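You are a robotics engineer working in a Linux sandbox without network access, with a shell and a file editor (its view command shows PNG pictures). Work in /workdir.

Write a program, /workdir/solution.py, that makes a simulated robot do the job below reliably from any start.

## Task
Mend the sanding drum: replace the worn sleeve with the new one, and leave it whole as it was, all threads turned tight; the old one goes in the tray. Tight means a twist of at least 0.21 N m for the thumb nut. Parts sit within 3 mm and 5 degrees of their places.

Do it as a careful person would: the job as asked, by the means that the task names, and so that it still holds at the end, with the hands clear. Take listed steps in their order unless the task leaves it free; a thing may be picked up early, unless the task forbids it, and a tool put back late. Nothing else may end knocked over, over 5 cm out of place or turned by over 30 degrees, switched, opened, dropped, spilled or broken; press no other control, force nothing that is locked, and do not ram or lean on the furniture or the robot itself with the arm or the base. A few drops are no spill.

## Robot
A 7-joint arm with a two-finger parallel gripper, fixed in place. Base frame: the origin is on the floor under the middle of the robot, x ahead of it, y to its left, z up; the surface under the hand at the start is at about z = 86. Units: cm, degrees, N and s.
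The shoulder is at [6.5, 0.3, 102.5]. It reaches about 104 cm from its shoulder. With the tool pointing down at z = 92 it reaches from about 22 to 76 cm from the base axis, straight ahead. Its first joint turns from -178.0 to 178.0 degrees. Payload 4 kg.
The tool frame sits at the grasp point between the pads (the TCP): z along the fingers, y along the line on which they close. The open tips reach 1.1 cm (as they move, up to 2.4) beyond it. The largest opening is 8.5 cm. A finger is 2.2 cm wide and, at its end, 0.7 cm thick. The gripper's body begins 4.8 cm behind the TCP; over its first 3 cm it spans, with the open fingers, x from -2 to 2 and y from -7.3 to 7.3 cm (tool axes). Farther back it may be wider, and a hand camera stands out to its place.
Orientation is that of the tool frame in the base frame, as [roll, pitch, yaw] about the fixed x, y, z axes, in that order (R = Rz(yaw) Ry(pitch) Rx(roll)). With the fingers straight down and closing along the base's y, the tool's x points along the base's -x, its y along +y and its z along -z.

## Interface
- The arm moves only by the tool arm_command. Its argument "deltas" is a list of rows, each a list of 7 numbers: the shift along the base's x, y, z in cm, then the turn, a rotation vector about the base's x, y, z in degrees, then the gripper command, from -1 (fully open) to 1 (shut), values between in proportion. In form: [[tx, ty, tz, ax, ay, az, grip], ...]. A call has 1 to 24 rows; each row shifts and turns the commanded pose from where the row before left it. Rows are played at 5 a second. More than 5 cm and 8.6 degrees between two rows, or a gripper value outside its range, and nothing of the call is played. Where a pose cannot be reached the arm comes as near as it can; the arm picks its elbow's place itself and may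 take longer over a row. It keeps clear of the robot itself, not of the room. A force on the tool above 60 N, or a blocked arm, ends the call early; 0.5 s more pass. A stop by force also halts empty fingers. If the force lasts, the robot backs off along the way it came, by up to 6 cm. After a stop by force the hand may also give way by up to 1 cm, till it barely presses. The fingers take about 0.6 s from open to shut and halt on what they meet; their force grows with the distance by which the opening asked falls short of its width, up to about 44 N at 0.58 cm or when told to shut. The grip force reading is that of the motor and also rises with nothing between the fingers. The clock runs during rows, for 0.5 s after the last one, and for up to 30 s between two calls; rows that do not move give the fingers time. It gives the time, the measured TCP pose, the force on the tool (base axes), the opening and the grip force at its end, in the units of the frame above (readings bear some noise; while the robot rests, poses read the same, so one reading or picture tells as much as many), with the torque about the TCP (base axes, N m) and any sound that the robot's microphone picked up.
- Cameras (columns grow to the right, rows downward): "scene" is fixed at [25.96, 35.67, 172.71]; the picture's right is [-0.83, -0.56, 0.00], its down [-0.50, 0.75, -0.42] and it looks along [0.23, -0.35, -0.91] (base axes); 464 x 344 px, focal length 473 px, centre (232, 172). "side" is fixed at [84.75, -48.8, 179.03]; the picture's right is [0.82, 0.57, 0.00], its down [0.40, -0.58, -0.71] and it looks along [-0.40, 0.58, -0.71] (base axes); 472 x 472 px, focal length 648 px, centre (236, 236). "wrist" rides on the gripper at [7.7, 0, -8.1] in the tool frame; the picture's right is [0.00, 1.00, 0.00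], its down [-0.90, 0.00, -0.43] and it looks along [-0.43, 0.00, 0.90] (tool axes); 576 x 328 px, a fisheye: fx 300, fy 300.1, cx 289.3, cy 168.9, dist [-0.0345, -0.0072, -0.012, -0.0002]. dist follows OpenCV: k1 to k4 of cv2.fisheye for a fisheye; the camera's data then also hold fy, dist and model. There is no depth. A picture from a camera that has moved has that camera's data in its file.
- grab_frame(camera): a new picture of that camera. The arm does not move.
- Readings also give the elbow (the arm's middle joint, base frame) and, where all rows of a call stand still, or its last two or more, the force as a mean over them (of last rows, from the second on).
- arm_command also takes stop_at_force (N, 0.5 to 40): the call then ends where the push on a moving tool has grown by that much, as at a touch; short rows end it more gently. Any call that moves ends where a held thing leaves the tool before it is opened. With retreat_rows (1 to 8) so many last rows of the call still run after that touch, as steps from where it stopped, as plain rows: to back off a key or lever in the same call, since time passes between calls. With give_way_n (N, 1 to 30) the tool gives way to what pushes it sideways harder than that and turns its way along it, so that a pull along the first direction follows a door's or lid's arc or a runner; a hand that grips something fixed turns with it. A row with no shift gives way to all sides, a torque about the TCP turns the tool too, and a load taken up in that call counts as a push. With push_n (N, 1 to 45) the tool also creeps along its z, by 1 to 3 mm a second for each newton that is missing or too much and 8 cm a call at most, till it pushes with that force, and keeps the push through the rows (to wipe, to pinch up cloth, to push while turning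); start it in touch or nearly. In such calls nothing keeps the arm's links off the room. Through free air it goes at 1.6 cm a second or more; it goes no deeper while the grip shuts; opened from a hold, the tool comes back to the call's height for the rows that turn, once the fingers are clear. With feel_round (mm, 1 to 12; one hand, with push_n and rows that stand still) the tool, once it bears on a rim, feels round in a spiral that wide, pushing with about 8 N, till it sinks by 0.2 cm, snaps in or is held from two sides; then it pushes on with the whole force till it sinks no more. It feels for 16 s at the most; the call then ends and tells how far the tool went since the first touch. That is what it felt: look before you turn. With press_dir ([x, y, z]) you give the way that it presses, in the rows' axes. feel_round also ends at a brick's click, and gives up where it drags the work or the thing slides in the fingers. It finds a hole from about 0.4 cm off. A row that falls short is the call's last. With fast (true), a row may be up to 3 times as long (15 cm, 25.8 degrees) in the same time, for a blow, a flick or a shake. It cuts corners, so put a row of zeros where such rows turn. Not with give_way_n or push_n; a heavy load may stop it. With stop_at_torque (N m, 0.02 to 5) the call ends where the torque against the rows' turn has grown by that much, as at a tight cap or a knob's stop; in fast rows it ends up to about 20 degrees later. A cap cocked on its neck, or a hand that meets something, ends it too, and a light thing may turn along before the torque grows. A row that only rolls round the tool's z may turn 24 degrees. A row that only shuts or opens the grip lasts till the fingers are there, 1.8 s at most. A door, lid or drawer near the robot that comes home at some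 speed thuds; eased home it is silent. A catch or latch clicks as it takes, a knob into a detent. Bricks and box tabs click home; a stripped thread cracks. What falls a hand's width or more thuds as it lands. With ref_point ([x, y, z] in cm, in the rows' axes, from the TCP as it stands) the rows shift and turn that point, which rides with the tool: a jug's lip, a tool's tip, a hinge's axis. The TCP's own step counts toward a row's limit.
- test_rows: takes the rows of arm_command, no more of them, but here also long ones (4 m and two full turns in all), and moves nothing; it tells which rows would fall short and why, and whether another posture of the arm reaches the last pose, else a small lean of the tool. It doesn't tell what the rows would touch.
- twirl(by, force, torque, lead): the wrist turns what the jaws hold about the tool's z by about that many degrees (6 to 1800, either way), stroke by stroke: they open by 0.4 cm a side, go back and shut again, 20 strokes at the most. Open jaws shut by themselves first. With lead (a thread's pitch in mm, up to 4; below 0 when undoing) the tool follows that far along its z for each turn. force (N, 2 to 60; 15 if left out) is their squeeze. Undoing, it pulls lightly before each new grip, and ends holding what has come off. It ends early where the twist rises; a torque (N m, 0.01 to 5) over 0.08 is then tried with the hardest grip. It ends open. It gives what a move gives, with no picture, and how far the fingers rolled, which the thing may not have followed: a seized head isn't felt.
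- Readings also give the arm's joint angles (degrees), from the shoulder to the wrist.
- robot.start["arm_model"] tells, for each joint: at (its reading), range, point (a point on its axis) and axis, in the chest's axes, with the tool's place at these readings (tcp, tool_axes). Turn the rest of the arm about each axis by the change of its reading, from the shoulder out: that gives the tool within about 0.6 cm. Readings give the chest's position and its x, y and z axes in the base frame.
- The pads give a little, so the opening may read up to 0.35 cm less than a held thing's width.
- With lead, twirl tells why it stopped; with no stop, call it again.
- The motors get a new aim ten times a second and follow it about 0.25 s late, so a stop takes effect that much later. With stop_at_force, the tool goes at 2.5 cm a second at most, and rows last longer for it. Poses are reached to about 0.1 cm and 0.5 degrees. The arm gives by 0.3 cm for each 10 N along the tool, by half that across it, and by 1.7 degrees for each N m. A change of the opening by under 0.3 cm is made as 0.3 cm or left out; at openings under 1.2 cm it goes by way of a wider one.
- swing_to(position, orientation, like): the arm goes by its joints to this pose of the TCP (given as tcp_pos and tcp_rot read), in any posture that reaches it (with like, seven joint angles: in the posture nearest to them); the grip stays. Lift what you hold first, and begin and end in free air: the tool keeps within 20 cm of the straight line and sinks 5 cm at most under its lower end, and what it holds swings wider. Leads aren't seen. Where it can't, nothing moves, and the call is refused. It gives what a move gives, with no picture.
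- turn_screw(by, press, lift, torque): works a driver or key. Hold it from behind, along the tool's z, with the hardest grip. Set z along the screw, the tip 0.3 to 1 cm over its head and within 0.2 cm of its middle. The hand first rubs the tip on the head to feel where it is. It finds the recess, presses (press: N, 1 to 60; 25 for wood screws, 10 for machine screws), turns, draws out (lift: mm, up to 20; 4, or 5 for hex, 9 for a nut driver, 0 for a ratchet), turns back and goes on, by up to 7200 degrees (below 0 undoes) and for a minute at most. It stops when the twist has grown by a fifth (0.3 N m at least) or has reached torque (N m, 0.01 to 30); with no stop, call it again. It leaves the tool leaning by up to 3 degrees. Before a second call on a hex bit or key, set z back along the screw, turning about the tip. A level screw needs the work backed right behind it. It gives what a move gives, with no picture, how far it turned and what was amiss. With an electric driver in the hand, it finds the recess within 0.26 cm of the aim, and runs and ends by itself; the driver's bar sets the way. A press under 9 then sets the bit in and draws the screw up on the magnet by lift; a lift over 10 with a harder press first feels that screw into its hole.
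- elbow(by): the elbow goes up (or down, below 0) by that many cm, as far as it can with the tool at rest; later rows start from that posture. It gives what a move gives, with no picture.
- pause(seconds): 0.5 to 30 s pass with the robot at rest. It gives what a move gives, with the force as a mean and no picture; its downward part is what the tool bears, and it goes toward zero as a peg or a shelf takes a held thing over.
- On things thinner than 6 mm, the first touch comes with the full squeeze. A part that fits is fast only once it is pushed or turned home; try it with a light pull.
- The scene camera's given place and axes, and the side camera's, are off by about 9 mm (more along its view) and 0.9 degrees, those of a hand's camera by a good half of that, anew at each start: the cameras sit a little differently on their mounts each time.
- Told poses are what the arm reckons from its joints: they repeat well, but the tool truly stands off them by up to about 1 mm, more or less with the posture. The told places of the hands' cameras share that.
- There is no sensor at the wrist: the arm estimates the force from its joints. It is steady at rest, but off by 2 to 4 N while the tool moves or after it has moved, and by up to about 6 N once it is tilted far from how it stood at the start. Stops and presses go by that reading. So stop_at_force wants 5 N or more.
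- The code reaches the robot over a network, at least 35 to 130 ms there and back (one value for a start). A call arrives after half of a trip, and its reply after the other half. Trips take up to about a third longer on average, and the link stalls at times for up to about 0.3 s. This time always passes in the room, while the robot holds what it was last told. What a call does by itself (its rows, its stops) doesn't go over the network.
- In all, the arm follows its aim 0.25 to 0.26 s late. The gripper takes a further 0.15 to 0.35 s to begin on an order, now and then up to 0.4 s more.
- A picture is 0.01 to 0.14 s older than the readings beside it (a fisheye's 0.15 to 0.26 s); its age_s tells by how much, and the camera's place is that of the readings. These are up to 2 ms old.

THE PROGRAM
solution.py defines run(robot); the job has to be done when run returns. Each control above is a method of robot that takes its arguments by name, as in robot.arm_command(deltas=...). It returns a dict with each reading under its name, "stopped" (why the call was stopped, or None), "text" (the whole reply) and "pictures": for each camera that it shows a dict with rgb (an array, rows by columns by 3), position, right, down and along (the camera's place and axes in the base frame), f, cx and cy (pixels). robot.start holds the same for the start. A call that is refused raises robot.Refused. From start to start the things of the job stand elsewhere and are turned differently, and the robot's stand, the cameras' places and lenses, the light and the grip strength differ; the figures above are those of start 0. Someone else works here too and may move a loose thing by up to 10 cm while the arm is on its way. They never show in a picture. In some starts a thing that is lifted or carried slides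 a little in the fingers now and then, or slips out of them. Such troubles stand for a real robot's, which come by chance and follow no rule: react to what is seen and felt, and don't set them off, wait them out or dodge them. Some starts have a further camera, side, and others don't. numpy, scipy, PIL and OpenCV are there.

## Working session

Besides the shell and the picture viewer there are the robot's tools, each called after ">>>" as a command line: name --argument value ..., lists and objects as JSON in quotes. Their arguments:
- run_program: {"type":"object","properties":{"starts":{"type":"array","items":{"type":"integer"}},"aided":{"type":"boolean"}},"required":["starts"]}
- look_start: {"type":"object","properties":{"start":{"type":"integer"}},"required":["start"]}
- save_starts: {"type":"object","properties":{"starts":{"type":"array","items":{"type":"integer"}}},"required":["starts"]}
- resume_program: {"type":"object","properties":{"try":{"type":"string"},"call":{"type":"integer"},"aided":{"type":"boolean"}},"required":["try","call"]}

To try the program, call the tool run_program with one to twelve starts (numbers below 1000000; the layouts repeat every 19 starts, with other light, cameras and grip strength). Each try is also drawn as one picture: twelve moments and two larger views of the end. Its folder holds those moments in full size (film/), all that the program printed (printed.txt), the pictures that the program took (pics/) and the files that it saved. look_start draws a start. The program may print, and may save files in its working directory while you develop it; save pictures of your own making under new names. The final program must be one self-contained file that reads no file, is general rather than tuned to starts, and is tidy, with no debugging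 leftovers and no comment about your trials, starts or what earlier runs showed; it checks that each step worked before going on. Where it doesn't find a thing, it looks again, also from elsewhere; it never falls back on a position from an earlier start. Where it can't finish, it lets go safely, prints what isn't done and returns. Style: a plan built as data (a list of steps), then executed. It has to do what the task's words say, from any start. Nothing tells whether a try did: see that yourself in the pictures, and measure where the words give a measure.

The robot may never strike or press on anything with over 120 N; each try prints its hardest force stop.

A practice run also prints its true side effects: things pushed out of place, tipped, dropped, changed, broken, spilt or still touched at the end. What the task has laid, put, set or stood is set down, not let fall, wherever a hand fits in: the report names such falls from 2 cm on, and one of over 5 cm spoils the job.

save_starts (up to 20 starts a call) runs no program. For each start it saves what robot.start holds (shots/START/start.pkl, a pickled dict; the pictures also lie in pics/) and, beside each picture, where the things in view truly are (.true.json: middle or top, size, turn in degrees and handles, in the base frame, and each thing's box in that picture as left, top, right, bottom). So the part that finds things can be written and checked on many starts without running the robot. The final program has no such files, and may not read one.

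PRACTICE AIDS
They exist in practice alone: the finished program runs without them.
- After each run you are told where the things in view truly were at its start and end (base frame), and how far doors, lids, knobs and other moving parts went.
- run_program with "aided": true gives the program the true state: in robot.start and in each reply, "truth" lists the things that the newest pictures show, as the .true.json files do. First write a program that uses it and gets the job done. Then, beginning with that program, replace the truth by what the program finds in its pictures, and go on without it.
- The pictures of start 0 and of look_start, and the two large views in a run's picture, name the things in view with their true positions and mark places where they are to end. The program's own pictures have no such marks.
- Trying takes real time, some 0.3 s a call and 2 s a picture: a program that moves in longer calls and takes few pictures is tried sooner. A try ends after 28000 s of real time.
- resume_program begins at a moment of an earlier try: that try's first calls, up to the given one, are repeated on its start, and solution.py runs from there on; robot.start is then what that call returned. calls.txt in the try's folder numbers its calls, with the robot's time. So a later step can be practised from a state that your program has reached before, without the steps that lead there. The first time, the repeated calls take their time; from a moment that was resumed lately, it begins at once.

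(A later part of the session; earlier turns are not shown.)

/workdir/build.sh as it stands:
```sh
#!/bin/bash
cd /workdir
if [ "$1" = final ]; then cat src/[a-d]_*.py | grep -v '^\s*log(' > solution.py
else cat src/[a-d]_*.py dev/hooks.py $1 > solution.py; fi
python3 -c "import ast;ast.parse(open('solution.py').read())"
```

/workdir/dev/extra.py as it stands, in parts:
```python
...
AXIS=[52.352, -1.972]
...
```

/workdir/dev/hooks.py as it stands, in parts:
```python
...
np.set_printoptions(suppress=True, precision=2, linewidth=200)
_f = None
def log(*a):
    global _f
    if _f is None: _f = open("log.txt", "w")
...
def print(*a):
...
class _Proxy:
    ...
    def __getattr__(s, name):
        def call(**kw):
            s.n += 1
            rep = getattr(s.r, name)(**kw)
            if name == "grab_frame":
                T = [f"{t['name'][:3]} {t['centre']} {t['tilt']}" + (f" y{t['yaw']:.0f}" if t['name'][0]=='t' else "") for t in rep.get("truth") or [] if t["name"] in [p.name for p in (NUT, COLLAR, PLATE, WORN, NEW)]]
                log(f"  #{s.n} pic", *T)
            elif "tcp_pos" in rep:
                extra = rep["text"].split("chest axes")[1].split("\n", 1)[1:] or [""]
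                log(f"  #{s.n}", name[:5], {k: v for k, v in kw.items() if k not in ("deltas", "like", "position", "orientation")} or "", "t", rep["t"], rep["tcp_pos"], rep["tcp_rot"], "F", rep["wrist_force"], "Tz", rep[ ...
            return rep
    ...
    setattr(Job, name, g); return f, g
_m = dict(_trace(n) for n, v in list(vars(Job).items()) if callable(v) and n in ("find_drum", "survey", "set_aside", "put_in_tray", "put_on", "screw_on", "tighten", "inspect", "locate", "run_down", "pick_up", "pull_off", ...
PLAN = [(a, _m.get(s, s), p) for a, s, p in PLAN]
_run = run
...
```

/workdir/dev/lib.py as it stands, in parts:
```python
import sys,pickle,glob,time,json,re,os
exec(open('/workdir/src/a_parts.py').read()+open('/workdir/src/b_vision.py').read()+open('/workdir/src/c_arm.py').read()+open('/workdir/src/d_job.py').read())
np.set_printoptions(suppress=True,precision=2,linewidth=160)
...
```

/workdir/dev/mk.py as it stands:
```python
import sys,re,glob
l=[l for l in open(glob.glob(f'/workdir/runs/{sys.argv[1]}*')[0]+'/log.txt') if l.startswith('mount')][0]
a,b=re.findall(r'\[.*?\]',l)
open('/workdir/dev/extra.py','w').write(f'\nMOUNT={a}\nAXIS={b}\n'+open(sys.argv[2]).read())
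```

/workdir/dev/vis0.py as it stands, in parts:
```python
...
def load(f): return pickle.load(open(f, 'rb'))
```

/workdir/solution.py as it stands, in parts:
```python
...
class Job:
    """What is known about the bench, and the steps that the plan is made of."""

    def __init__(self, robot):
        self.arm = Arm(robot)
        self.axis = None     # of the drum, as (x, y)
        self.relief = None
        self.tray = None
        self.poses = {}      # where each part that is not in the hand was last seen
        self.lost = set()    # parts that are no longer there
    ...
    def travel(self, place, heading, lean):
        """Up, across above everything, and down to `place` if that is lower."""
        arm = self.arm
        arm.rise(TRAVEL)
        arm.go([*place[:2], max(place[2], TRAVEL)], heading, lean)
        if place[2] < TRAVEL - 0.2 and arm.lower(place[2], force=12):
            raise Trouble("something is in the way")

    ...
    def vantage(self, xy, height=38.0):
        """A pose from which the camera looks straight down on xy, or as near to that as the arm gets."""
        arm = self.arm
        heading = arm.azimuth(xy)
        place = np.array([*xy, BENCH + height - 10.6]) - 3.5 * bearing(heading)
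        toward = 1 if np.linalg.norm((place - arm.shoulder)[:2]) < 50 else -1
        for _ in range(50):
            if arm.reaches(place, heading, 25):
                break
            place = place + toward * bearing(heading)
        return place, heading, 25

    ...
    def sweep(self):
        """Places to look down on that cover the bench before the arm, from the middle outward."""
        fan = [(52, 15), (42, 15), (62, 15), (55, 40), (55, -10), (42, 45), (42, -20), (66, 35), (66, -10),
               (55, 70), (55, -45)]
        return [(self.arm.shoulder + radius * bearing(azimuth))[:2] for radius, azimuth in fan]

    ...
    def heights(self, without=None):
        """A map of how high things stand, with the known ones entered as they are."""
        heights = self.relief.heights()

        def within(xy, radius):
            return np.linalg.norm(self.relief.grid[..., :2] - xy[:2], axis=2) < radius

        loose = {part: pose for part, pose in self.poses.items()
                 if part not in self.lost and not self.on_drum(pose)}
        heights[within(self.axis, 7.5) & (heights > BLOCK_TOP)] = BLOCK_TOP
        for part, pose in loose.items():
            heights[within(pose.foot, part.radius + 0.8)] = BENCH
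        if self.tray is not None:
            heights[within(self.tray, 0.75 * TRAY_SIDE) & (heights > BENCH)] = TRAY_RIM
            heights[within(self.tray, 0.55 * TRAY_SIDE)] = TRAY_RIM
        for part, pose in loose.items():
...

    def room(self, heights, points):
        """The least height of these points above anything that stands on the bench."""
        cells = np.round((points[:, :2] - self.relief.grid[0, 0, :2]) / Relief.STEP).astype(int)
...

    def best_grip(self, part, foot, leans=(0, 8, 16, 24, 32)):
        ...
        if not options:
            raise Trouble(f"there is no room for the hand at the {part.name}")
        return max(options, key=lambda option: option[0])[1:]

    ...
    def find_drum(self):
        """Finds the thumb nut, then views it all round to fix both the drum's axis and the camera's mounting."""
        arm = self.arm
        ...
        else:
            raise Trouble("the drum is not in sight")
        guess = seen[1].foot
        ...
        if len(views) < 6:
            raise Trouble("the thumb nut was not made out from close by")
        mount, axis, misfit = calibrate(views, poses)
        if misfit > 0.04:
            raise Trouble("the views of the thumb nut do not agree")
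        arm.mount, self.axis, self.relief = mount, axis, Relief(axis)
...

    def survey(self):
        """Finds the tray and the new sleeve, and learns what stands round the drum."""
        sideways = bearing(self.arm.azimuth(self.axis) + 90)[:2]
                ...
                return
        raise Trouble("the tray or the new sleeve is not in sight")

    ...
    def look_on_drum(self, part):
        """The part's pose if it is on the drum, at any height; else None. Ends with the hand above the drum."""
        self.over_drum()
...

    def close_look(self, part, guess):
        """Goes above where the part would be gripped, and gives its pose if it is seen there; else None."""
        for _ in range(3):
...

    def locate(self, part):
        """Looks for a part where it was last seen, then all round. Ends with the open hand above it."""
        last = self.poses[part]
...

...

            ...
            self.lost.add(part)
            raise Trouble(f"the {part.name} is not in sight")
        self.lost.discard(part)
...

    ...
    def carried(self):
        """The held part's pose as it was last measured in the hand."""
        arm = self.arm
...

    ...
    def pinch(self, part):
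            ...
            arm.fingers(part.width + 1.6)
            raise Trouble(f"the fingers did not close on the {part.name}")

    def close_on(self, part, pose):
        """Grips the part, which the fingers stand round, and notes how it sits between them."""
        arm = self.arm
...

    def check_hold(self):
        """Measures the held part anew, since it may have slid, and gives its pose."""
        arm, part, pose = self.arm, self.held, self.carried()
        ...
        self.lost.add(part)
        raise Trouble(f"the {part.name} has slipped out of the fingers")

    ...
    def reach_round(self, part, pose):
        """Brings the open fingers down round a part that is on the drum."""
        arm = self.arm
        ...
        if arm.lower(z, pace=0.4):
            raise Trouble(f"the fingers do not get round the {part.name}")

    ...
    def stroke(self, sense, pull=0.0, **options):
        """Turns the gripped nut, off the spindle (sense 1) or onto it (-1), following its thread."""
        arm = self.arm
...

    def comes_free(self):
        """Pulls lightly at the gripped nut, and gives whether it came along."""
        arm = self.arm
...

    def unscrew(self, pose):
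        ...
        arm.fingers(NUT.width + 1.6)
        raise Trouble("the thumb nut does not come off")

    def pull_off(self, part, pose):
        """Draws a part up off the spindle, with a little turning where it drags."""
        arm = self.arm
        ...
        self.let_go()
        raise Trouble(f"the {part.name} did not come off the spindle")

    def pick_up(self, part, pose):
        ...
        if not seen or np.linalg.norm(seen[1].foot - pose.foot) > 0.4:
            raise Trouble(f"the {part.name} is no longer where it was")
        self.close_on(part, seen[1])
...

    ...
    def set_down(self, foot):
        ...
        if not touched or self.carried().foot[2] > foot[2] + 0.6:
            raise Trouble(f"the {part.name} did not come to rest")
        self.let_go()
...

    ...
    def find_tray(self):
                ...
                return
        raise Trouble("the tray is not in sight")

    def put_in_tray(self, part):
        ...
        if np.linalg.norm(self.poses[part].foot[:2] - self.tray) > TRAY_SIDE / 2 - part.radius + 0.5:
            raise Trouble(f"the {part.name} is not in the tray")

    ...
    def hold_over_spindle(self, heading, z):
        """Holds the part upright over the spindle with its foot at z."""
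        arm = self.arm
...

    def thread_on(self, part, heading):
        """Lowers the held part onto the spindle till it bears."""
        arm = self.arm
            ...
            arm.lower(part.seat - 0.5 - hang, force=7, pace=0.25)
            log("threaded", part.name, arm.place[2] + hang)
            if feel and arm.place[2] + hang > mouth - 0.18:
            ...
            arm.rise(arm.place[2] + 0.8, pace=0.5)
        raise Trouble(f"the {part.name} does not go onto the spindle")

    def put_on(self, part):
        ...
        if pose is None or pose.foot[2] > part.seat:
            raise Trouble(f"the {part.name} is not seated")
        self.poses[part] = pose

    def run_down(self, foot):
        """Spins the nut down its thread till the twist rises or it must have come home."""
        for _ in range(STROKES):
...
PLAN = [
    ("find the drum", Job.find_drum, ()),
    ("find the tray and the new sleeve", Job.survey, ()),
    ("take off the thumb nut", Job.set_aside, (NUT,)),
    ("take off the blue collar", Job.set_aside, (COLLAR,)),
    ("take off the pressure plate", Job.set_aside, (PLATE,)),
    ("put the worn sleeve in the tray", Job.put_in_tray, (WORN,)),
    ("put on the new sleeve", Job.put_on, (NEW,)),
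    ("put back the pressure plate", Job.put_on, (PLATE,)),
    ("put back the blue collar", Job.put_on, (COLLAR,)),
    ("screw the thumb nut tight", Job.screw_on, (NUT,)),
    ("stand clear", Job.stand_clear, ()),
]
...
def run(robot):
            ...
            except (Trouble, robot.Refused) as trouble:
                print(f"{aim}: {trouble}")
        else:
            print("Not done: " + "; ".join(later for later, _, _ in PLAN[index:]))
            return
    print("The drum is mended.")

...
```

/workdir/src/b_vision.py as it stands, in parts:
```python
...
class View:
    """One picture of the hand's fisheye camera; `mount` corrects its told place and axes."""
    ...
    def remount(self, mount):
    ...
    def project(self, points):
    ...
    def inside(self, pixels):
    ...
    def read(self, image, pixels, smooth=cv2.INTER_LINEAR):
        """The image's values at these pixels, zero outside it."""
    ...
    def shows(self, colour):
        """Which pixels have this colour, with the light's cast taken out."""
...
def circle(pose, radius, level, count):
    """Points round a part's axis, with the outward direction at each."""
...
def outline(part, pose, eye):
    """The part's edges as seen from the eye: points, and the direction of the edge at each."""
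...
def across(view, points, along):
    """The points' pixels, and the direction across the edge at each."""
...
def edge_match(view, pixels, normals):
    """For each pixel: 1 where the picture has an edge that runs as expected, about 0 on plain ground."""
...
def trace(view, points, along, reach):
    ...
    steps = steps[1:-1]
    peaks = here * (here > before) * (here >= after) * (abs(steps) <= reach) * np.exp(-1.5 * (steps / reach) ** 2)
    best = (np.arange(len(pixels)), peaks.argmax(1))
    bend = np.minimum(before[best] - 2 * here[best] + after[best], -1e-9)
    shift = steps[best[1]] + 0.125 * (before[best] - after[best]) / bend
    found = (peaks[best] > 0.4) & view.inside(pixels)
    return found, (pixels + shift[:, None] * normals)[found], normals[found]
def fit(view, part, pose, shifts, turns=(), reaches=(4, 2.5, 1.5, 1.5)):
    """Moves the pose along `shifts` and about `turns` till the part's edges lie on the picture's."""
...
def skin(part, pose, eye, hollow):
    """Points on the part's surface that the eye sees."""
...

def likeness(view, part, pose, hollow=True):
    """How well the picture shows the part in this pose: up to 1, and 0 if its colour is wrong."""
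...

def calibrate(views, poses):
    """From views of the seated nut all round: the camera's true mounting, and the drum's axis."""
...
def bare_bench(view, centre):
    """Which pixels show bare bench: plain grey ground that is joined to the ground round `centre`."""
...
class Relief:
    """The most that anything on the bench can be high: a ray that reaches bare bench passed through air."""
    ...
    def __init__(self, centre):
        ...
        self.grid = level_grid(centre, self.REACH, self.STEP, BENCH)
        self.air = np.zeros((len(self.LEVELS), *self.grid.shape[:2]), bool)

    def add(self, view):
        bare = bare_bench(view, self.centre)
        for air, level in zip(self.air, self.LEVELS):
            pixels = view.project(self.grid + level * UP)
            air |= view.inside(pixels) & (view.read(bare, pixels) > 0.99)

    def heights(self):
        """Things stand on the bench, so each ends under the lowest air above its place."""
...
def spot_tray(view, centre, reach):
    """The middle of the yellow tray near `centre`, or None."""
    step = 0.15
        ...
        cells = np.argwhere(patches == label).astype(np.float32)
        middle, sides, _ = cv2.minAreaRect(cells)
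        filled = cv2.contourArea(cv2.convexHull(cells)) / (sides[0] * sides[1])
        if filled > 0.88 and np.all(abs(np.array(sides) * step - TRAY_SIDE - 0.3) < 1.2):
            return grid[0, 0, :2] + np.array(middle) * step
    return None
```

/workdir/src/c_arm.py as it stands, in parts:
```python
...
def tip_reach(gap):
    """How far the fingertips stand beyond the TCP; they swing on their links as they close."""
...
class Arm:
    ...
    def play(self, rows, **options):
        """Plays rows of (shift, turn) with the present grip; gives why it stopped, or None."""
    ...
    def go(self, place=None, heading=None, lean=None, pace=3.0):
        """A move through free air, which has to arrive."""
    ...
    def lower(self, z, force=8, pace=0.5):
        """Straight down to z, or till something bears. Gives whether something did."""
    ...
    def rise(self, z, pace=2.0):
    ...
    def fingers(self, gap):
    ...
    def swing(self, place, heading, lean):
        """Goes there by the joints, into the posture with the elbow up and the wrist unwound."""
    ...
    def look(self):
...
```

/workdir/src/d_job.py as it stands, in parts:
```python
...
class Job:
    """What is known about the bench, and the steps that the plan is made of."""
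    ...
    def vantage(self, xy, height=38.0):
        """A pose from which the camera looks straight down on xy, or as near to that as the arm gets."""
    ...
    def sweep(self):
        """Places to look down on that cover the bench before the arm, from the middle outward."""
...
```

View /workdir/dev/t.png

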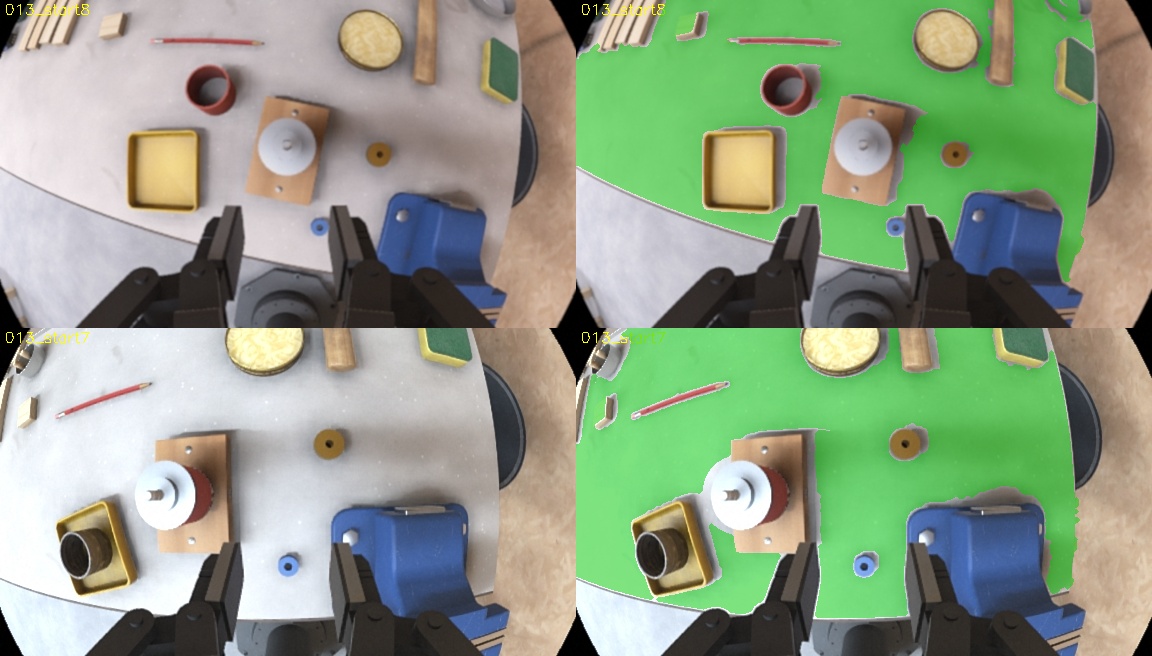

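```bash
cd /workdir && cat > dev/x2.py <<'E'

def _run(robot):
    job=Job(robot); arm=job.arm; job.axis=np.array(AXIS)
    m=robot.start["arm_model"]; log("range",m["range"],arm.upper,arm.fore,arm.hand, list(robot.start.keys()))
    arm.swing(*job.vantage(job.sweep()[0]))
    arm.go([50,-5,110],0,0)
    log(arm.reply["text"])
    z=[[0]*6]*2
    log("A out of reach and back")
    arm.play([[3,0,0,0,0,0]]*10+z); log(arm.reply["text"][-400:]); arm.play([[-3,0,0,0,0,0]]*10+z)
    log("B block touch")
    arm.fingers(0)
    for dx in (-4.6,):
        arm.go([AXIS[0]+dx,AXIS[1]+2.2,106],90,0); arm.look()
        arm.go([AXIS[0]-9,AXIS[1]+2.2,106],90,0)
        arm.lower(80,force=6); a=arm.place[2]; arm.rise(106)
        arm.go([AXIS[0]+dx,AXIS[1]+2.2,106],180-1e-3,-12)
        arm.go([AXIS[0]+dx,AXIS[1]+2.2,106],0,12)
        arm.lower(85,force=6); log("bench",a,"block",arm.place[2], tip_reach(0))
    log("C push_n")
    arm.play(z*3,push_n=8); log(arm.reply["text"][-400:]); arm.play([[0,0,1,0,0,0]]*3+z)
    arm.rise(106)
E
python3 dev/mk.py 013_start1 dev/x2.py && ./build.sh dev/extra.py; grep -h mount runs/013_start1/log.txt; python3 -c "
import json,glob
for t in json.load(open(glob.glob('/workdir/shots/1/**/*scene*.true.json',recursive=True)[0])): print(t)" | cut -c1-260
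```

```text
mount [0.5872, 0.2405, -0.3883, -0.2418, 0.1868, -0.9463] axis [52.477, 12.963]
  #434 arm_c {'stop_at_torque': 0.41000000000000003} t 915.2 [52.42, 12.96, 100.01] [-180.0, -0.2, 111.3] F [-0.1, -1.6, 0.5] Tz -0.36 gap 3.04 33.6 j3/7 -66.4 65.4 el 134.71 stopped in row 4: the torque grew by the amount asked; the commanded pose is now the measured one
  #524 arm_c {'stop_at_torque': 0.41000000000000003} t 1133.2 [52.41, 12.96, 100.09] [-179.8, 0.1, 43.4] F [0.5, 2.2, -1.4] Tz 0.18 gap 3.04 27.6 j3/7 24.9 37.9 el 140.0 stopped in row 4: the torque grew by the amount asked; the commanded pose is now the measured one
  #528 arm_c {'stop_at_torque': 0.41000000000000003} t 1139.3 [52.42, 12.98, 100.1] [179.9, -0.2, 44.3] F [0.6, -1.1, -0.7] Tz -0.08 gap 3.04 32.9 j3/7 24.4 38.5 el 140.09 stopped in row 3: the torque grew by the amount asked; the commanded pose is now the measured one
time_s
things
```

>>> run_program --starts '[1]' --aided true

```text
start 1: the program ran to its end; ended at 62 s after 21 calls; force stops 0; side effects: none; picture: runs/014_start1/film.png
truly, at the start (base frame, cm): new sleeve middle [57.6, 21.3, 88.5], turned -60.0 degrees; pressure plate middle [52.4, 13.0, 95.6], turned -90.0 degrees; blue collar middle [52.4, 13.0, 96.8], turned -90.0 degrees; thumb nut middle [52.4, 13.0, 98.3], turned -90.0 degrees; worn sleeve middle [52.4, 13.0, 92.5], turned -90.0 degrees; drum scrap top [44.8, 22.4, 86.4], turned -89.0 degrees; tray middle [44.8, 22.4, 87.2], turned -89.0 degrees; pencil middle [65.5, 28.0, 86.4], turned -85.0 degrees; vice jaw middle [38.4, -10.0, 93.0], slid to 0.0 (shut 0.0, open 8.0); vice screw bar middle [30.9, -10.0, 90.6], turned to 0.0 degrees (shut 0.0, open 200.0)
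truly, at the end (base frame, cm): new sleeve middle [57.6, 21.3, 88.5], turned -60.0 degrees; pressure plate middle [52.4, 13.0, 95.6], turned -90.0 degrees; blue collar middle [52.4, 13.0, 96.8], turned -90.0 degrees; thumb nut middle [52.4, 13.0, 98.3], turned -90.0 degrees; worn sleeve middle [52.4, 13.0, 92.5], turned -90.0 degrees; drum scrap top [44.8, 22.4, 86.4], turned -89.0 degrees; tray middle [44.8, 22.4, 87.2], turned -89.0 degrees; pencil middle [65.5, 28.0, 86.4], turned -85.0 degrees; vice jaw middle [38.4, -10.0, 93.0], slid to 0.0 (shut 0.0, open 8.0); open wax tin middle [70.0, 5.0, 87.1], turned -90.0 degrees; vice screw bar middle [30.9, -10.0, 90.6], turned to 0.0 degrees (shut 0.0, open 200.0); sander switch middle [84.5, 10.0, 91.5], turned to -10.0 degrees (shut -10.0, open 10.0); pine offcut middle [67.0, 45.0, 87.0], turned -80.0 degrees
truly, parts that move: vice jaw slides from 0 (shut) to 80 (open) mm: 0 at the start, 0 to 0 on the way, 0 at the end; vice screw bar turns from 0 (shut) to 200 (open) degrees: 0 at the start, 0 to 0 on the way, 0 at the end; sanding disc turns from 0 (shut) to 360 (open) degrees: 0 at the start, 0 to 0 on the way, 0 at the end; sander switch turns from -10 (shut) to 10 (open) degrees: -10 at the start, -10 to -10 on the way, -10 at the end
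```

```bash
cd /workdir && cut -c1-420 runs/014_start1/log.txt
```

```text
range [[-175.0, 175.0], [-126.0, 126.0], [-175.0, 175.0], [2.0, 145.0], [-175.0, 175.0], [-117.0, 117.0], [-175.0, 175.0]] 42.08 31.45 30.95 ['stopped', 'text', 't', 'tcp_pos', 'tcp_rot', 'wrist_force', 'ft_torque', 'finger_gap', 'gripper_force', 'joint angles', 'elbow', 'chest position', 'chest axes', 'truth', 'pictures', 'arm_model']
  #1 swing  t 8.1 [52.82, 12.54, 113.39] [-179.9, -25.0, 15.1] F [0.0, -0.1, -2.2] Tz 0.14 gap 8.51 0.1 j3/7 -9.9 -0.9 el 144.31 
  #2 arm_c  t 10.4 [50.06, -4.98, 110.08] [179.9, 0.0, -0.1] F [-0.3, -0.4, -0.9] Tz 0.13 gap 8.51 0.1 j3/7 -5.1 5.1 el 142.5 
t: 10.4
tcp_pos: [50.06, -4.98, 110.08]
tcp_rot: [179.9, 0.0, -0.1]
wrist_force: [-0.3, -0.4, -0.9]
mean force: [-0.41, -0.86, -0.8]
ft_torque: [0.19, -0.08, 0.13]
finger_gap: 8.51
gripper_force: 0.1
joint angles: [-10.0, 18.1, -5.1, 74.6, 1.7, 87.3, 5.1]
elbow: [18.7, -2.8, 142.5]
joints allow a turn about the tool's z of: [190.0, -220.0]
chest position: [-0.0, 0.01, 102.47]
chest axes: [[1.0, 0.0, 0.0], [0.0, 1.0, 0.0], [0.0, 0.0, 1.0]]
A out of reach and back
  #3 arm_c  t 12.7 [68.32, -5.0, 109.91] [179.9, 0.0, 0.0] F [-2.0, 0.1, 0.0] Tz 0.22 gap 8.51 0.1 j3/7 -2.5 4.5 el 126.21 
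gripper_force: 0.1
joint angles: [-4.8, 55.7, -2.5, 6.5, 2.4, 117.8, 4.5]
elbow: [40.6, -3.41, 126.21]
out of reach, approached as far as the arm can: row 7 (row 7: joint 6 at its end (1 is at the shoulder); short by 2.7 cm and 0.0 degrees)
joints allow a turn about the tool's z of: [180.0, -170.0]
chest position: [-0.0, 0.01, 102.47]
chest axes: [[1.0, 0.0, 0.0], [0.0, 1.0, 0.0], [0.0, 0.0, 1.0]]
  #4 arm_c  t 16.0 [38.39, -5.0, 109.97] [179.9, 0.0, 0.0] F [-0.3, -0.4, -0.7] Tz -0.11 gap 8.51 0.1 j3/7 -3.8 8.7 el 144.48 
B block touch
  #5 arm_c  t 18.1 [38.4, -5.0, 109.97] [179.9, 0.0, 0.0] F [-0.2, -0.5, -0.8] Tz -0.12 gap 0.0 25.1 j3/7 -3.8 8.7 el 144.48 
  #6 arm_c  t 22.1 [47.78, 15.14, 106.13] [-180.0, -0.2, 89.7] F [0.1, -1.8, -0.5] Tz 0.03 gap 0.0 25.0 j3/7 -23.4 62.8 el 142.01 
  #7 pic new [57.6, 21.3, 88.5] 0 pre [52.4, 13.0, 95.6] 0 blu [52.4, 13.0, 96.8] 0 thu [52.4, 13.0, 98.3] 0 y-90 wor [52.4, 13.0, 92.5] 0
  #8 arm_c  t 23.6 [43.42, 15.05, 106.12] [-180.0, -0.2, 89.7] F [-0.3, -1.4, -0.3] Tz -0.04 gap 0.0 24.5 j3/7 -24.3 61.9 el 143.21 
  #9 arm_c {'stop_at_force': 6} t 29.0 [43.42, 15.12, 94.03] [-180.0, -0.2, 89.7] F [-1.6, -0.4, -0.1] Tz 0.27 gap 0.0 25.2 j3/7 -23.1 58.5 el 141.82 
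  #10 arm_c {'stop_at_force': 6} t 32.2 [43.45, 15.11, 88.4] [-180.0, -0.2, 89.7] F [-1.0, 0.8, 1.7] Tz 0.17 gap 0.0 25.3 j3/7 -21.5 55.9 el 140.28 stopped in row 13: FORCE
  #11 arm_c {'stop_at_force': 6} t 33.4 [43.45, 15.1, 88.4] [-180.0, -0.2, 89.7] F [-0.9, -0.3, 1.2] Tz 0.22 gap 0.0 25.5 j3/7 -21.5 55.9 el 140.28 stopped in row 3: FORCE
  #12 arm_c  t 36.1 [43.38, 15.08, 106.01] [-180.0, -0.2, 89.7] F [-0.4, -0.2, -1.2] Tz -0.14 gap 0.0 24.8 j3/7 -24.4 61.8 el 143.21 
  #13 arm_c  t 40.3 [47.9, 15.12, 106.0] [179.9, 12.0, -179.8] F [-0.2, -1.5, -0.9] Tz -0.04 gap 0.0 24.9 j3/7 -40.5 145.0 el 143.28 
  #14 arm_c  t 45.7 [47.89, 15.12, 105.98] [179.9, -6.6, 41.1] F [0.8, -0.9, -0.6] Tz 0.08 gap 0.0 25.0 j3/7 -13.6 20.1 el 143.12 
  #15 arm_c  t 48.0 [47.91, 15.12, 105.99] [179.8, -12.1, 0.2] F [0.0, -1.2, -1.8] Tz 0.05 gap 0.0 24.5 j3/7 -7.7 -26.4 el 143.79 
  #16 arm_c {'stop_at_force': 6} t 53.4 [47.91, 15.12, 93.97] [179.8, -12.0, 0.2] F [0.4, -0.8, -1.6] Tz 0.4 gap 0.0 25.1 j3/7 -6.7 -30.5 el 142.51 
  #17 arm_c {'stop_at_force': 6} t 55.4 [47.89, 15.12, 91.35] [179.8, -12.0, 0.2] F [-0.3, -1.0, 0.4] Tz 0.17 gap 0.0 24.7 j3/7 -6.1 -31.8 el 141.89 stopped in row 7: FORCE
  #18 arm_c {'stop_at_force': 6} t 56.6 [47.88, 15.13, 91.35] [179.8, -12.0, 0.2] F [-0.6, -0.1, 0.3] Tz 0.03 gap 0.0 24.5 j3/7 -6.0 -31.8 el 141.89 stopped in row 3: FORCE
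bench 88.4 block 91.35 2.44
C push_n
  #19 arm_c {'push_n': 8} t 58.4 [47.89, 15.13, 91.35] [179.8, -12.0, 0.2] F [-4.0, -0.9, 7.9] Tz 0.04 gap 0.0 25.0 j3/7 -6.1 -31.6 el 141.9 
.0, 0.2]
wrist_force: [-4.0, -0.9, 7.9]
mean force: [-3.77, -0.86, 7.32]
ft_torque: [-0.07, 0.02, 0.04]
finger_gap: 0.0
gripper_force: 25.0
joint angles: [18.3, 20.6, -6.1, 109.7, 11.1, 39.4, -31.6]
elbow: [20.22, 4.1, 141.9]
joints allow a turn about the tool's z of: [210.0, -260.0]
chest position: [-0.02, -0.0, 102.47]
chest axes: [[1.0, 0.0, 0.0002], [0.0, 1.0, 0.0001], [-0.0002, -0.0001, 1.0]]
  #20 arm_c  t 59.9 [47.94, 15.08, 94.04] [179.8, -12.1, 0.2] F [0.4, -0.8, -1.9] Tz 0.08 gap 0.0 25.5 j3/7 -6.6 -30.4 el 142.5 
  #21 arm_c  t 62.1 [47.92, 15.1, 105.97] [179.8, -12.0, 0.2] F [0.7, -0.5, -2.0] Tz 0.07 gap 0.0 25.7 j3/7 -7.4 -26.3 el 143.78 
```

```bash
cd /workdir && mkdir -p old && cp -r src old/src_013 && cat > src/a_parts.py <<'E'
"""Mend the sanding drum: swap its worn sleeve for the new one and put it together again.

The job is the list PLAN at the end of this file. Every step looks with the hand camera, acts,
and checks its result. Lengths are in cm, angles in degrees, forces in N, twists in N m.
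"""
from dataclasses import dataclass

import cv2
import numpy as np
from scipy import ndimage
from scipy.optimize import least_squares
from scipy.spatial.transform import Rotation

# ------------------------------------------------------------------------------------ the things

UP = np.array([0.0, 0.0, 1.0])
BENCH = 86.0
BLOCK_TOP = BENCH + 2.8
DRUM_TOP = BENCH + 9.0
SPINDLE_TOP = BENCH + 12.45
TRAY_SIDE, TRAY_RIM, TRAY_FLOOR = 10.5, BENCH + 2.5, BENCH + 0.4
THREAD_START = SPINDLE_TOP - 0.3
THREAD_PITCH = 0.125
TIGHT = 0.21


class Trouble(Exception):
    """An attempt at a step did not work out."""


def unit(v):
    return v / (np.linalg.norm(v, axis=-1, keepdims=True) + 1e-12)


def bearing(degrees):
    return np.array([np.cos(np.radians(degrees)), np.sin(np.radians(degrees)), 0.0])


def apart(a, b):
    """The level distance between places."""
    return np.linalg.norm(np.asarray(a)[..., :2] - np.asarray(b)[:2], axis=-1)


def wrapped(degrees, middle=0.0):
    """The same angle, within half a turn of `middle`."""
    return middle + (degrees - middle + 180) % 360 - 180


@dataclass
class Pose:
    """Where a part is: the middle of its foot, and the direction from foot to top."""
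    foot: np.ndarray
    axis: np.ndarray

    @property
    def tilt(self):
        return np.degrees(np.arccos(np.clip(self.axis[2], -1, 1)))

    def pitch(self, heading):
        """How far the top leans over toward this heading."""
        return np.degrees(np.arctan2(self.axis @ bearing(heading), self.axis[2]))


def upright(xy, z):
    return Pose(np.array([xy[0], xy[1], z], float), UP)


@dataclass(frozen=True)
class Part:
    """A turned part: a stack of cylinders with a bore through it."""
    name: str
    tiers: tuple    # (radius, from, to) of each cylinder, measured from the foot
    bore: float     # radius of the hole
    colour: str
    rests: tuple    # the tilts at which it can lie on a level floor
    seat: float     # height of the foot when the part is in place on the drum
    tips: float     # how far above the foot the fingertips end in a grip
    squeeze: float  # how much narrower than the part the fingers are told to close

    @property
    def height(self):
        return self.tiers[-1][2]

    @property
    def radius(self):
        return max(self.tiers)[0]

    @property
    def width(self):
        """The diameter by which it is gripped while it stands upright."""
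        return 2 * self.tiers[-1][0]

    def width_in(self, pose):
        return self.width if pose.tilt < 90 else 2 * self.radius

    def middle(self, pose):
        return pose.foot + pose.axis * self.height / 2

    def lowest(self, pose):
        slant = np.linalg.norm(pose.axis[:2])
        return pose.foot[2] + min(at * pose.axis[2] - r * slant for r, *ends in self.tiers for at in ends)

    def resting(self, xy, floor, tilt=0, heading=0):
        """Its pose on a floor with its middle over xy, and its top tilted toward `heading`."""
        axis = np.cos(np.radians(tilt)) * UP + np.sin(np.radians(tilt)) * bearing(heading)
        foot = np.array([xy[0], xy[1], 0]) - axis * self.height / 2
        return Pose(foot + (floor - self.lowest(Pose(foot, axis))) * UP, axis)

    def readings(self, pose):
        """The ways to read a fallen pose: a plain tube has no top of its own."""
        if len(self.tiers) > 1 or pose.tilt < 20:
            return [pose]
        return [pose, Pose(pose.foot + self.height * pose.axis, -pose.axis)]


NUT = Part("thumb nut", ((0.9, 0, 0.7), (1.57, 0.7, 1.9)), 0.42, "brass", (0, 44, 90, 180), BENCH + 11.4, 0.3, 1.0)
COLLAR = Part("blue collar", ((1.1, 0, 1.1),), 0.43, "blue", (0, 90), BENCH + 10.3, 0.2, 1.0)
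PLATE = Part("pressure plate", ((2.8, 0, 0.4), (1.4, 0.4, 1.3)), 0.42, "steel", (0, 180), DRUM_TOP, 0.6, 1.0)
WORN = Part("worn sleeve", ((2.74, 0, 5.0),), 2.5, "brown", (0, 90), BENCH + 4.0, 3.1, 0.45)
NEW = Part("new sleeve", ((2.74, 0, 5.0),), 2.5, "red", (0, 90), BENCH + 4.0, 3.1, 0.45)


@dataclass
class Tray:
    middle: np.ndarray
    heading: float

    def depth(self, places):
        """How far inside the tray's outer wall these places lie; below zero outside it."""
        sides = np.array([bearing(self.heading), bearing(self.heading + 90)])[:, :2]
        return TRAY_SIDE / 2 - abs((np.asarray(places)[..., :2] - self.middle) @ sides.T).max(-1)


E
cat > src/c_arm.py <<'E'
# --------------------------------------------------------------------------------------- the arm

OPEN = 8.5
TRAVEL = SPINDLE_TOP + 6.8  # at this height whatever the hand holds clears the spindle
GIVE = 0.03                 # how far the arm gives along the tool for each newton


def attitude(heading, lean):
    """The tool pointing down with its camera toward `heading`; `lean` swings the fingers toward that side."""
    return Rotation.from_euler("ZYX", [heading, -lean, 180], degrees=True)


def tip_reach(gap):
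    """How far the fingertips stand beyond the TCP; they swing on their links as they close."""
    return np.sqrt(5.715 ** 2 - (gap / 2 - 0.55) ** 2) - 3.25


def hand_shape(gap):
    """Points on the outside of the fingers, the gripper's body, the wrist and the camera, in tool axes."""
    half, tip = gap / 2, tip_reach(gap)
    finger = [(x, half + out, tip - back) for x in (0, 1.1) for out, back in ((0, 0), (0.7, 0), (1.1, 1), (1.5, 2))]
    body = [(1.6, half + 2.7, tip - 4), (0, half + 2.7, tip - 4), (2, max(5.5, half + 3.1), -4.8),
            (2, 3.5, -4.8), (2, 0, -4.8), (4, 3.5, -7.8)]
    wrist = [(x, y, z) for x, y in ((4.7, 0), (3.3, 3.3), (0, 4.7)) for z in np.arange(-7.8, -33, -3)]
    camera = [(x, y, -6.3) for x in (6, 8, 10) for y in (-2, 0, 2)]
    mirrored = [(sx * x, sy * y, z) for x, y, z in finger + body + wrist for sx in (-1, 1) for sy in (-1, 1)]
    return np.unique(mirrored + camera, axis=0)


def grip_place(part, pose, heading, lean):
    """Where the TCP has to be for the pads to take the part, with the fingertips clear of what it rests on."""
    if pose.tilt < 20:
        anchor, lowest = pose.foot + (part.tips + 0.7) * UP, pose.foot[2] + part.tips
    else:
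        anchor, lowest = pose.foot + np.mean(max(part.tiers)[1:]) * pose.axis, part.lowest(pose) + 0.2
    fingers = attitude(heading, lean).apply(UP)
    tips = anchor + 0.7 * fingers
    tips[2] = max(tips[2], lowest + 1.1 * abs(np.sin(np.radians(lean))))
    return tips - tip_reach(part.width_in(pose)) * fingers


class Arm:
    """Moves to absolute poses. Keeps the newest reading, and `aim`, the pose that the robot is told to hold."""

    def __init__(self, robot):
        self.robot = robot
        self.mount = np.zeros(6)
        self.took(robot.start)
        self.asked_gap = self.gap
        model, chest = robot.start["arm_model"], np.array(robot.start["chest position"])
        joints = np.array(model["point"])
        self.shoulder = chest + [*joints[0, :2], joints[1, 2]]
        self.upper, self.fore = np.linalg.norm(joints[[3, 5]] - joints[[1, 3]], axis=1)
        self.hand = np.linalg.norm(model["tcp"] - joints[5])

    def took(self, reply):
        self.reply = reply
        self.place = np.array(reply["tcp_pos"], float)
        self.turn = Rotation.from_euler("xyz", reply["tcp_rot"], degrees=True)
        self.gap = reply["finger_gap"]
        self.aim = self.place, self.turn
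        return reply

    @property
    def heading(self):
        """Counted on from the arm's own direction, as far as the wrist is wound."""
        return wrapped(self.aim[1].as_euler("ZYX", degrees=True)[0],
                       self.azimuth(self.place) + self.reply["joint angles"][6])

    @property
    def lean(self):
        return -self.aim[1].as_euler("ZYX", degrees=True)[1]

    @property
    def grips(self):
        return self.reply["gripper_force"] > 5

    def azimuth(self, place):
        return np.degrees(np.arctan2(place[1] - self.shoulder[1], place[0] - self.shoulder[0]))

    def reaches(self, place, fingers):
        """Whether the arm, elbow up, gets there with the fingers pointing that way and room left in its joints."""
        wrist = place - self.hand * fingers - self.shoulder
        span = np.linalg.norm(wrist)
        if not 0.45 < span / (self.upper + self.fore) < 0.985:
            return False
        dip = np.arccos((self.fore ** 2 + span ** 2 - self.upper ** 2) / (2 * self.fore * span))
        rise = np.arcsin(wrist[2] / span) - dip
        forearm = np.cos(rise) * unit(wrist * [1, 1, 0]) + np.sin(rise) * UP
        return forearm @ fingers > np.cos(np.radians(110))

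    def play(self, rows, **options):
        """Plays rows of (shift, turn) with the present grip; gives why it stopped, or None."""
        grip = float(np.clip(1 - 2 * self.asked_gap / OPEN, -1, 1))
        for first in range(0, len(rows), 24):
            chunk = np.array(rows[first:first + 24], float)
            (start, turn), shift = self.aim, chunk[:, :3].sum(0)
            reply = self.took(self.robot.arm_command(deltas=[[*row, grip] for row in chunk.tolist()], **options))
            if reply["stopped"]:
                if "line" in reply["stopped"] and np.allclose(chunk[:, 3:], 0):
                    self.aim = start + unit(shift) * (unit(shift) @ (self.place - start)), turn
                return reply["stopped"]
            if "out of reach" in reply["text"]:
                return "out of reach"
            for row in chunk:
                turn = Rotation.from_rotvec(row[3:], degrees=True) * turn
            if "push_n" in options:
                self.aim = self.place - GIVE * options["push_n"] * UP, turn
            else:
                self.aim = start + shift, turn
        return None

    def move(self, place, heading=None, lean=0, pace=3.0, **options):
        """Goes in a straight line, `pace` cm a row, then rests. Gives why it stopped, or None."""
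        start, turn = self.aim
        count = max(int(np.ceil(np.linalg.norm(place - start) / pace)), 1)
        turns = [turn] * (count + 1)
        if heading is not None:
            count = max(int(np.ceil(np.hypot(heading - self.heading, lean - self.lean) / 6)), count)
            turns = [turn] + [attitude(*a) for a in np.linspace([self.heading, self.lean], [heading, lean], count + 1)[1:]]
        rows = [[*(place - start) / count, *(b * a.inv()).as_rotvec(degrees=True)] for a, b in zip(turns, turns[1:])]
        return self.play(rows + [[0] * 6] * 2, **options)

    def go(self, place, heading=None, lean=0, pace=3.0):
        """A move through free air, which has to arrive."""
        stopped = self.move(place, heading, lean, pace)
        miss = np.linalg.norm(self.place - place)
        if miss > 0.3:
            self.aim = self.place, self.aim[1]
        if stopped or miss > 0.8:
            raise Trouble(f"the arm did not arrive ({stopped or 'it fell short'})")

    def go_exactly(self, place, heading, lean):
        """The joints stick on small shifts, so the last stretch is repeated from above till it ends on the spot."""
        self.go(place, heading, lean, pace=1.5)
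        for _ in range(6):
            if apart(self.place, place) < 0.045:
                return
            back, down = [*0.7 * (place - self.place)[:2], 0.5, 0, 0, 0], [0, 0, -0.25, 0, 0, 0]
            stopped = self.play([back, [0] * 6, down, down, [0] * 6])
            if stopped:
                raise Trouble(f"the arm did not arrive ({stopped})")

    def roll(self, heading, place=None, step=24, **options):
        """Turns the upright tool about its own axis, on its way to `place`. Gives why it stopped, or None."""
        start, turn = self.aim
        count = max(int(np.ceil(abs(heading - self.heading) / step)), 1)
        square = [0, 0, 0, *(attitude(self.heading, 0) * turn.inv()).as_rotvec(degrees=True)]
        row = np.array([*(np.zeros(3) if place is None else place - start), 0, 0, heading - self.heading]) / count
        return self.play([square] + [row] * count + [[0] * 6] * 2, **options)

    def at_height(self, z):
        return np.array([*self.aim[0][:2], z])

    def lower(self, z, force=8, pace=0.5):
        """Straight down to z, or till something bears. Gives whether something did."""
        goal, touched_at = self.at_height(z), None
        while stopped := self.move(goal, pace=pace, stop_at_force=force):
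            if "force" not in stopped:
                raise Trouble(f"the arm did not arrive ({stopped})")
            if touched_at is not None and touched_at - self.place[2] < 0.2:
                return True
            touched_at, pace = self.place[2], min(pace, 0.2)
        return self.place[2] > z + (0.35 if touched_at is None else 0.15)

    def rise(self, z, pace=2.0):
        if self.aim[0][2] < z - 0.2:
            self.go(self.at_height(z), pace=pace)

    def fingers(self, gap):
        if gap != self.asked_gap:
            self.asked_gap = gap
            self.play([[0] * 6] * 3)

    def swing(self, place, heading, lean):
        """Goes there by the joints, into the posture with the elbow up and the wrist unwound."""
        azimuth = self.azimuth(place)
        self.took(self.robot.swing_to(
            position=[float(v) for v in place],
            orientation=[float(v) for v in attitude(heading, lean).as_euler("xyz", degrees=True)],
            like=[float(azimuth), 20, 0, 70, 0, 70, float(heading - azimuth)]))
        self.aim = place, attitude(heading, lean)

    def look(self):
        self.view = View(self.robot.grab_frame(camera="wrist")["pictures"]["wrist"], self.mount)
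        return self.view


E
python3 - <<'E'
s=open('src/b_vision.py').read()
a=s.index('def likeness('); b=s.index('def calibrate(')
new='''def edge_likeness(view, part, pose, hollow=True):
    """How well the picture's edges agree with the part in this pose: up to 1."""
    points, along = outline(part, pose, view.eye)
    pixels, normals = across(view, points, along)
    if len(pixels) < 20 or view.inside(pixels).mean() < 0.8:
        return 0.0
    match = edge_match(view, pixels, normals)
    off = np.linalg.norm(np.cross(points - pose.foot, pose.axis), axis=1)
    outer = match[off > part.bore + 0.01].mean()
    level = abs(pose.axis[2]) > 0.9
    radii = [r for r, _, _ in part.tiers] + [part.bore] * (level and (hollow or part.bore > 1))
    rims = [match[on].mean() for on in (abs(off - r) < 0.01 for r in radii) if on.sum() > 20]
    return (outer + min(outer, *rims)) / 2 if rims else outer


def likeness(view, part, pose, hollow=True):
    """The likeness of its edges, but 0 if the colour is wrong."""
    coloured = view.shows(part.colour)
    surface = skin(part, pose, view.eye, hollow)
    if len(surface) < 10 or view.read(coloured, view.project(surface)).mean() < 0.55:
        return 0.0
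    facing = Pose(part.middle(pose), unit(view.eye - pose.foot))
    around = circle(facing, np.hypot(part.radius, part.height / 2) + 0.3, 0, 36)[0]
    if part is COLLAR and view.read(coloured, view.project(around)).mean() > 0.6:
        return 0.0
    return edge_likeness(view, part, pose, hollow)


def level_grid(centre, reach, step, z):
    line = np.arange(-reach, reach + step / 2, step)
    x, y = np.meshgrid(centre[0] + line, centre[1] + line, indexing="ij")
    return np.dstack([x, y, np.full_like(x, z)])


def peaks(score, grid, least, count):
    """The places of the highest peaks of a score on a grid."""
    cells = np.argwhere((score == ndimage.maximum_filter(score, 9)) & (score > least))
    return [grid[i, j, :2] for i, j in sorted(cells, key=lambda cell: -score[tuple(cell)])[:count]]


def ring_places(view, rings, centre, reach, count):
    """The places near `centre` that look most like level circles (radius, z) about one upright axis."""
    step = 0.1
    total = 0
    for radius, z in rings:
        border = round(radius / step) + 3
        grid = level_grid(centre, round(reach / step) * step + border * step, step, z)
        flat = cv2.GaussianBlur(view.read(view.log, view.project(grid)), (0, 0), 0.7)
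        dx, dy = (cv2.Sobel(flat, cv2.CV_32F, *d, scale=1 / 8) for d in ((1, 0), (0, 1)))
        twice = ((dx + 1j * dy) ** 2).mean(2) / ((dx * dx + dy * dy).mean(2) + 0.015 ** 2)
        offsets = np.arange(-border, border + 1)
        spoke = offsets[None, :] + 1j * offsets[:, None]
        weight = np.exp(-0.5 * ((abs(spoke) - radius / step) / 0.8) ** 2)
        kernel = weight / weight.sum() * np.exp(2j * np.angle(spoke))
        score = cv2.filter2D(twice.real, -1, kernel.real) + cv2.filter2D(twice.imag, -1, kernel.imag)
        inner = np.s_[border:-border, border:-border]
        total = total + score[inner] * view.inside(view.project(grid[inner]))
    return peaks(total, grid[inner], 0.15 * len(rings), count)


def patch_places(view, part, z, centre, reach, count):
    """The places near `centre` where a patch of the part's colour and size stands out."""
    step, size = 0.2, np.sqrt(2 * part.radius * part.height / np.pi)
    grid = level_grid(centre, reach + 3 * size, step, z)
    pixels = view.project(grid)
    mask = view.read(view.shows(part.colour), pixels) * view.inside(pixels)
    score = ndimage.gaussian_filter(mask, 0.6 * size / step) - ndimage.gaussian_filter(mask, 1.6 * size / step)
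    return peaks(score * (apart(grid, centre) < reach + size), grid, 0.25, count)


def lying_near(view, part, xy, floor, tilt):
    """The two poses on its side near xy whose edges agree best with the picture."""
    shifts = level_grid((0, 0), 0.36 * part.radius, 0.06 * part.radius, 0).reshape(-1, 1, 3)
    found = []
    for heading in range(0, 180 * len(part.tiers), 12):
        pose = part.resting(xy, floor, tilt, heading)
        points, along = outline(part, pose, view.eye)
        scores = edge_match(view, *across(view, points + shifts, along)).mean(1)
        found.append((scores.max(), Pose(pose.foot + shifts[scores.argmax(), 0], pose.axis)))
    return [pose for _, pose in sorted(found, key=lambda f: -f[0])[:2]]


def spot(view, part, floor, centre, reach, tilts=(0,)):
    """The part resting on this floor near `centre` at one of these tilts, as (score, pose), or None."""
    count = 6 if reach > 3 else 2
    found = []
    for tilt in tilts:
        if tilt in (0, 180):
            radius, low, high = max(part.tiers)
            rings = [(radius, floor + (part.height - low if tilt else high)), (part.bore, floor + part.height)]
            turns = []
            starts = [part.resting(xy, floor, tilt) for xy in ring_places(view, rings, centre, reach, count)]
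        else:
            turns = [UP]
            starts = [pose for xy in patch_places(view, part, floor + part.radius, centre, reach, count // 2)
                      for pose in lying_near(view, part, xy, floor, tilt)]
        poses = [fit(view, part, start, np.eye(3)[:2], turns, reaches=(2.5, 1.5, 1.5)) for start in starts]
        found += [(likeness(view, part, pose), pose) for pose in poses]
    return max((f for f in found if f[0] > 0.4), key=lambda f: f[0], default=None)


'''
s=s[:a]+new+s[b:]
s=s.replace("    peaks = here *","    crests = here *").replace("peaks.argmax(1)","crests.argmax(1)").replace("peaks[best] > 0.4","crests[best] > 0.4")
s=s.replace('''        self.air = np.zeros((len(self.LEVELS), *self.grid.shape[:2]), bool)

    def add(self, view):
        bare = bare_bench(view, self.centre)
        for air, level in zip(self.air, self.LEVELS):
            pixels = view.project(self.grid + level * UP)
            air |= view.inside(pixels) & (view.read(bare, pixels) > 0.99)
''','''        self.air = np.zeros((len(self.LEVELS), *self.grid.shape[:2]), bool)
        self.bare = self.air[0]  # where the newest picture shows bare bench

    def add(self, view):
        bare = bare_bench(view, self.centre)
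        layers = (view.project(self.grid + level * UP) for level in self.LEVELS)
        air = np.array([view.inside(pixels) & (view.read(bare, pixels) > 0.99) for pixels in layers])
        self.air, self.bare = self.air | air, air[0]
''')
s=s.replace('"""The middle of the yellow tray near `centre`, or None."""','"""The yellow tray near `centre`, or None."""')
s=s.replace("middle, sides, _ = cv2","middle, sides, heading = cv2").replace("return grid[0, 0, :2] + np.array(middle) * step","return Tray(grid[0, 0, :2] + np.array(middle) * step, heading)")
open('src/b_vision.py','w').write(s)
E
cat > src/d_job.py <<'E'
# --------------------------------------------------------------------------------------- the job

STROKE = 240                        # how far the hand turns the nut with one grip
STROKES = 15                        # more than the thread is long
LEAD = THREAD_PITCH * STROKE / 360  # how far the nut travels in a stroke
TWIST = 1.5 * TIGHT                 # the twist that is asked for, since the wrist reads it only roughly
PLAY = 1.6                          # how much wider than a part the fingers open to get round it
HEADINGS = np.arange(-150, 151, 15)
LEANS = np.arange(-35, 76, 10)


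class Job:
    """What is known about the bench, and the steps that the plan is made of."""

    def __init__(self, robot):
        self.arm = Arm(robot)
        self.axis = None     # of the drum, as (x, y)
        self.relief = None
        self.tray = None
        self.poses = {}      # where each part that is not in the hand was last seen
        self.lost = set()    # parts that are no longer there
        self.held = None
        self.in_hand = None  # the held part's pose in tool axes

    # -- getting about

    def travel(self, place, heading, lean):
        """Up, across above everything, and down to `place` if that is lower."""
        arm = self.arm
        near = apart(place, arm.place) < 1.2 and abs(heading - arm.heading) < 5 and abs(lean - arm.lean) < 3
        arm.rise(place[2] if near else TRAVEL)
        above = np.array([*place[:2], max(place[2], arm.aim[0][2] if near else TRAVEL)])
        stopped = arm.move(above, heading, lean)
        if stopped == "out of reach":
            halfway = arm.shoulder + 46 * bearing(arm.azimuth(place)) + 8 * UP
            arm.go(halfway, arm.heading, 0)
            arm.go(halfway, heading, 0)
            arm.go(above, heading, lean)
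        elif stopped:
            raise Trouble(f"the arm did not arrive ({stopped})")
        if place[2] < above[2] - 0.2 and arm.lower(place[2], force=12):
            raise Trouble("something is in the way")

    def over_drum(self):
        self.travel(np.array([*self.axis, TRAVEL]), self.arm.azimuth(self.axis), 0)

    def vantage(self, xy, height=38.0):
        """A pose from which the camera looks straight down on xy, or as near to that as the arm gets."""
        arm = self.arm
        heading = arm.azimuth(xy)
        place = np.array([*xy[:2], BENCH + height - 10.6]) - 3.5 * bearing(heading)
        toward = 1 if apart(place, arm.shoulder) < 50 else -1
        for _ in range(50):
            if arm.reaches(place, attitude(heading, 25).apply(UP)):
                break
            place = place + toward * bearing(heading)
        return place, heading, 25

    def overview(self, xy, height=38.0):
        self.travel(*self.vantage(xy, height))
        view = self.arm.look()
        if self.relief:
            self.relief.add(view)
        return view

    def sweep(self):
        """Places to look down on that cover the bench before the arm, from the middle outward."""
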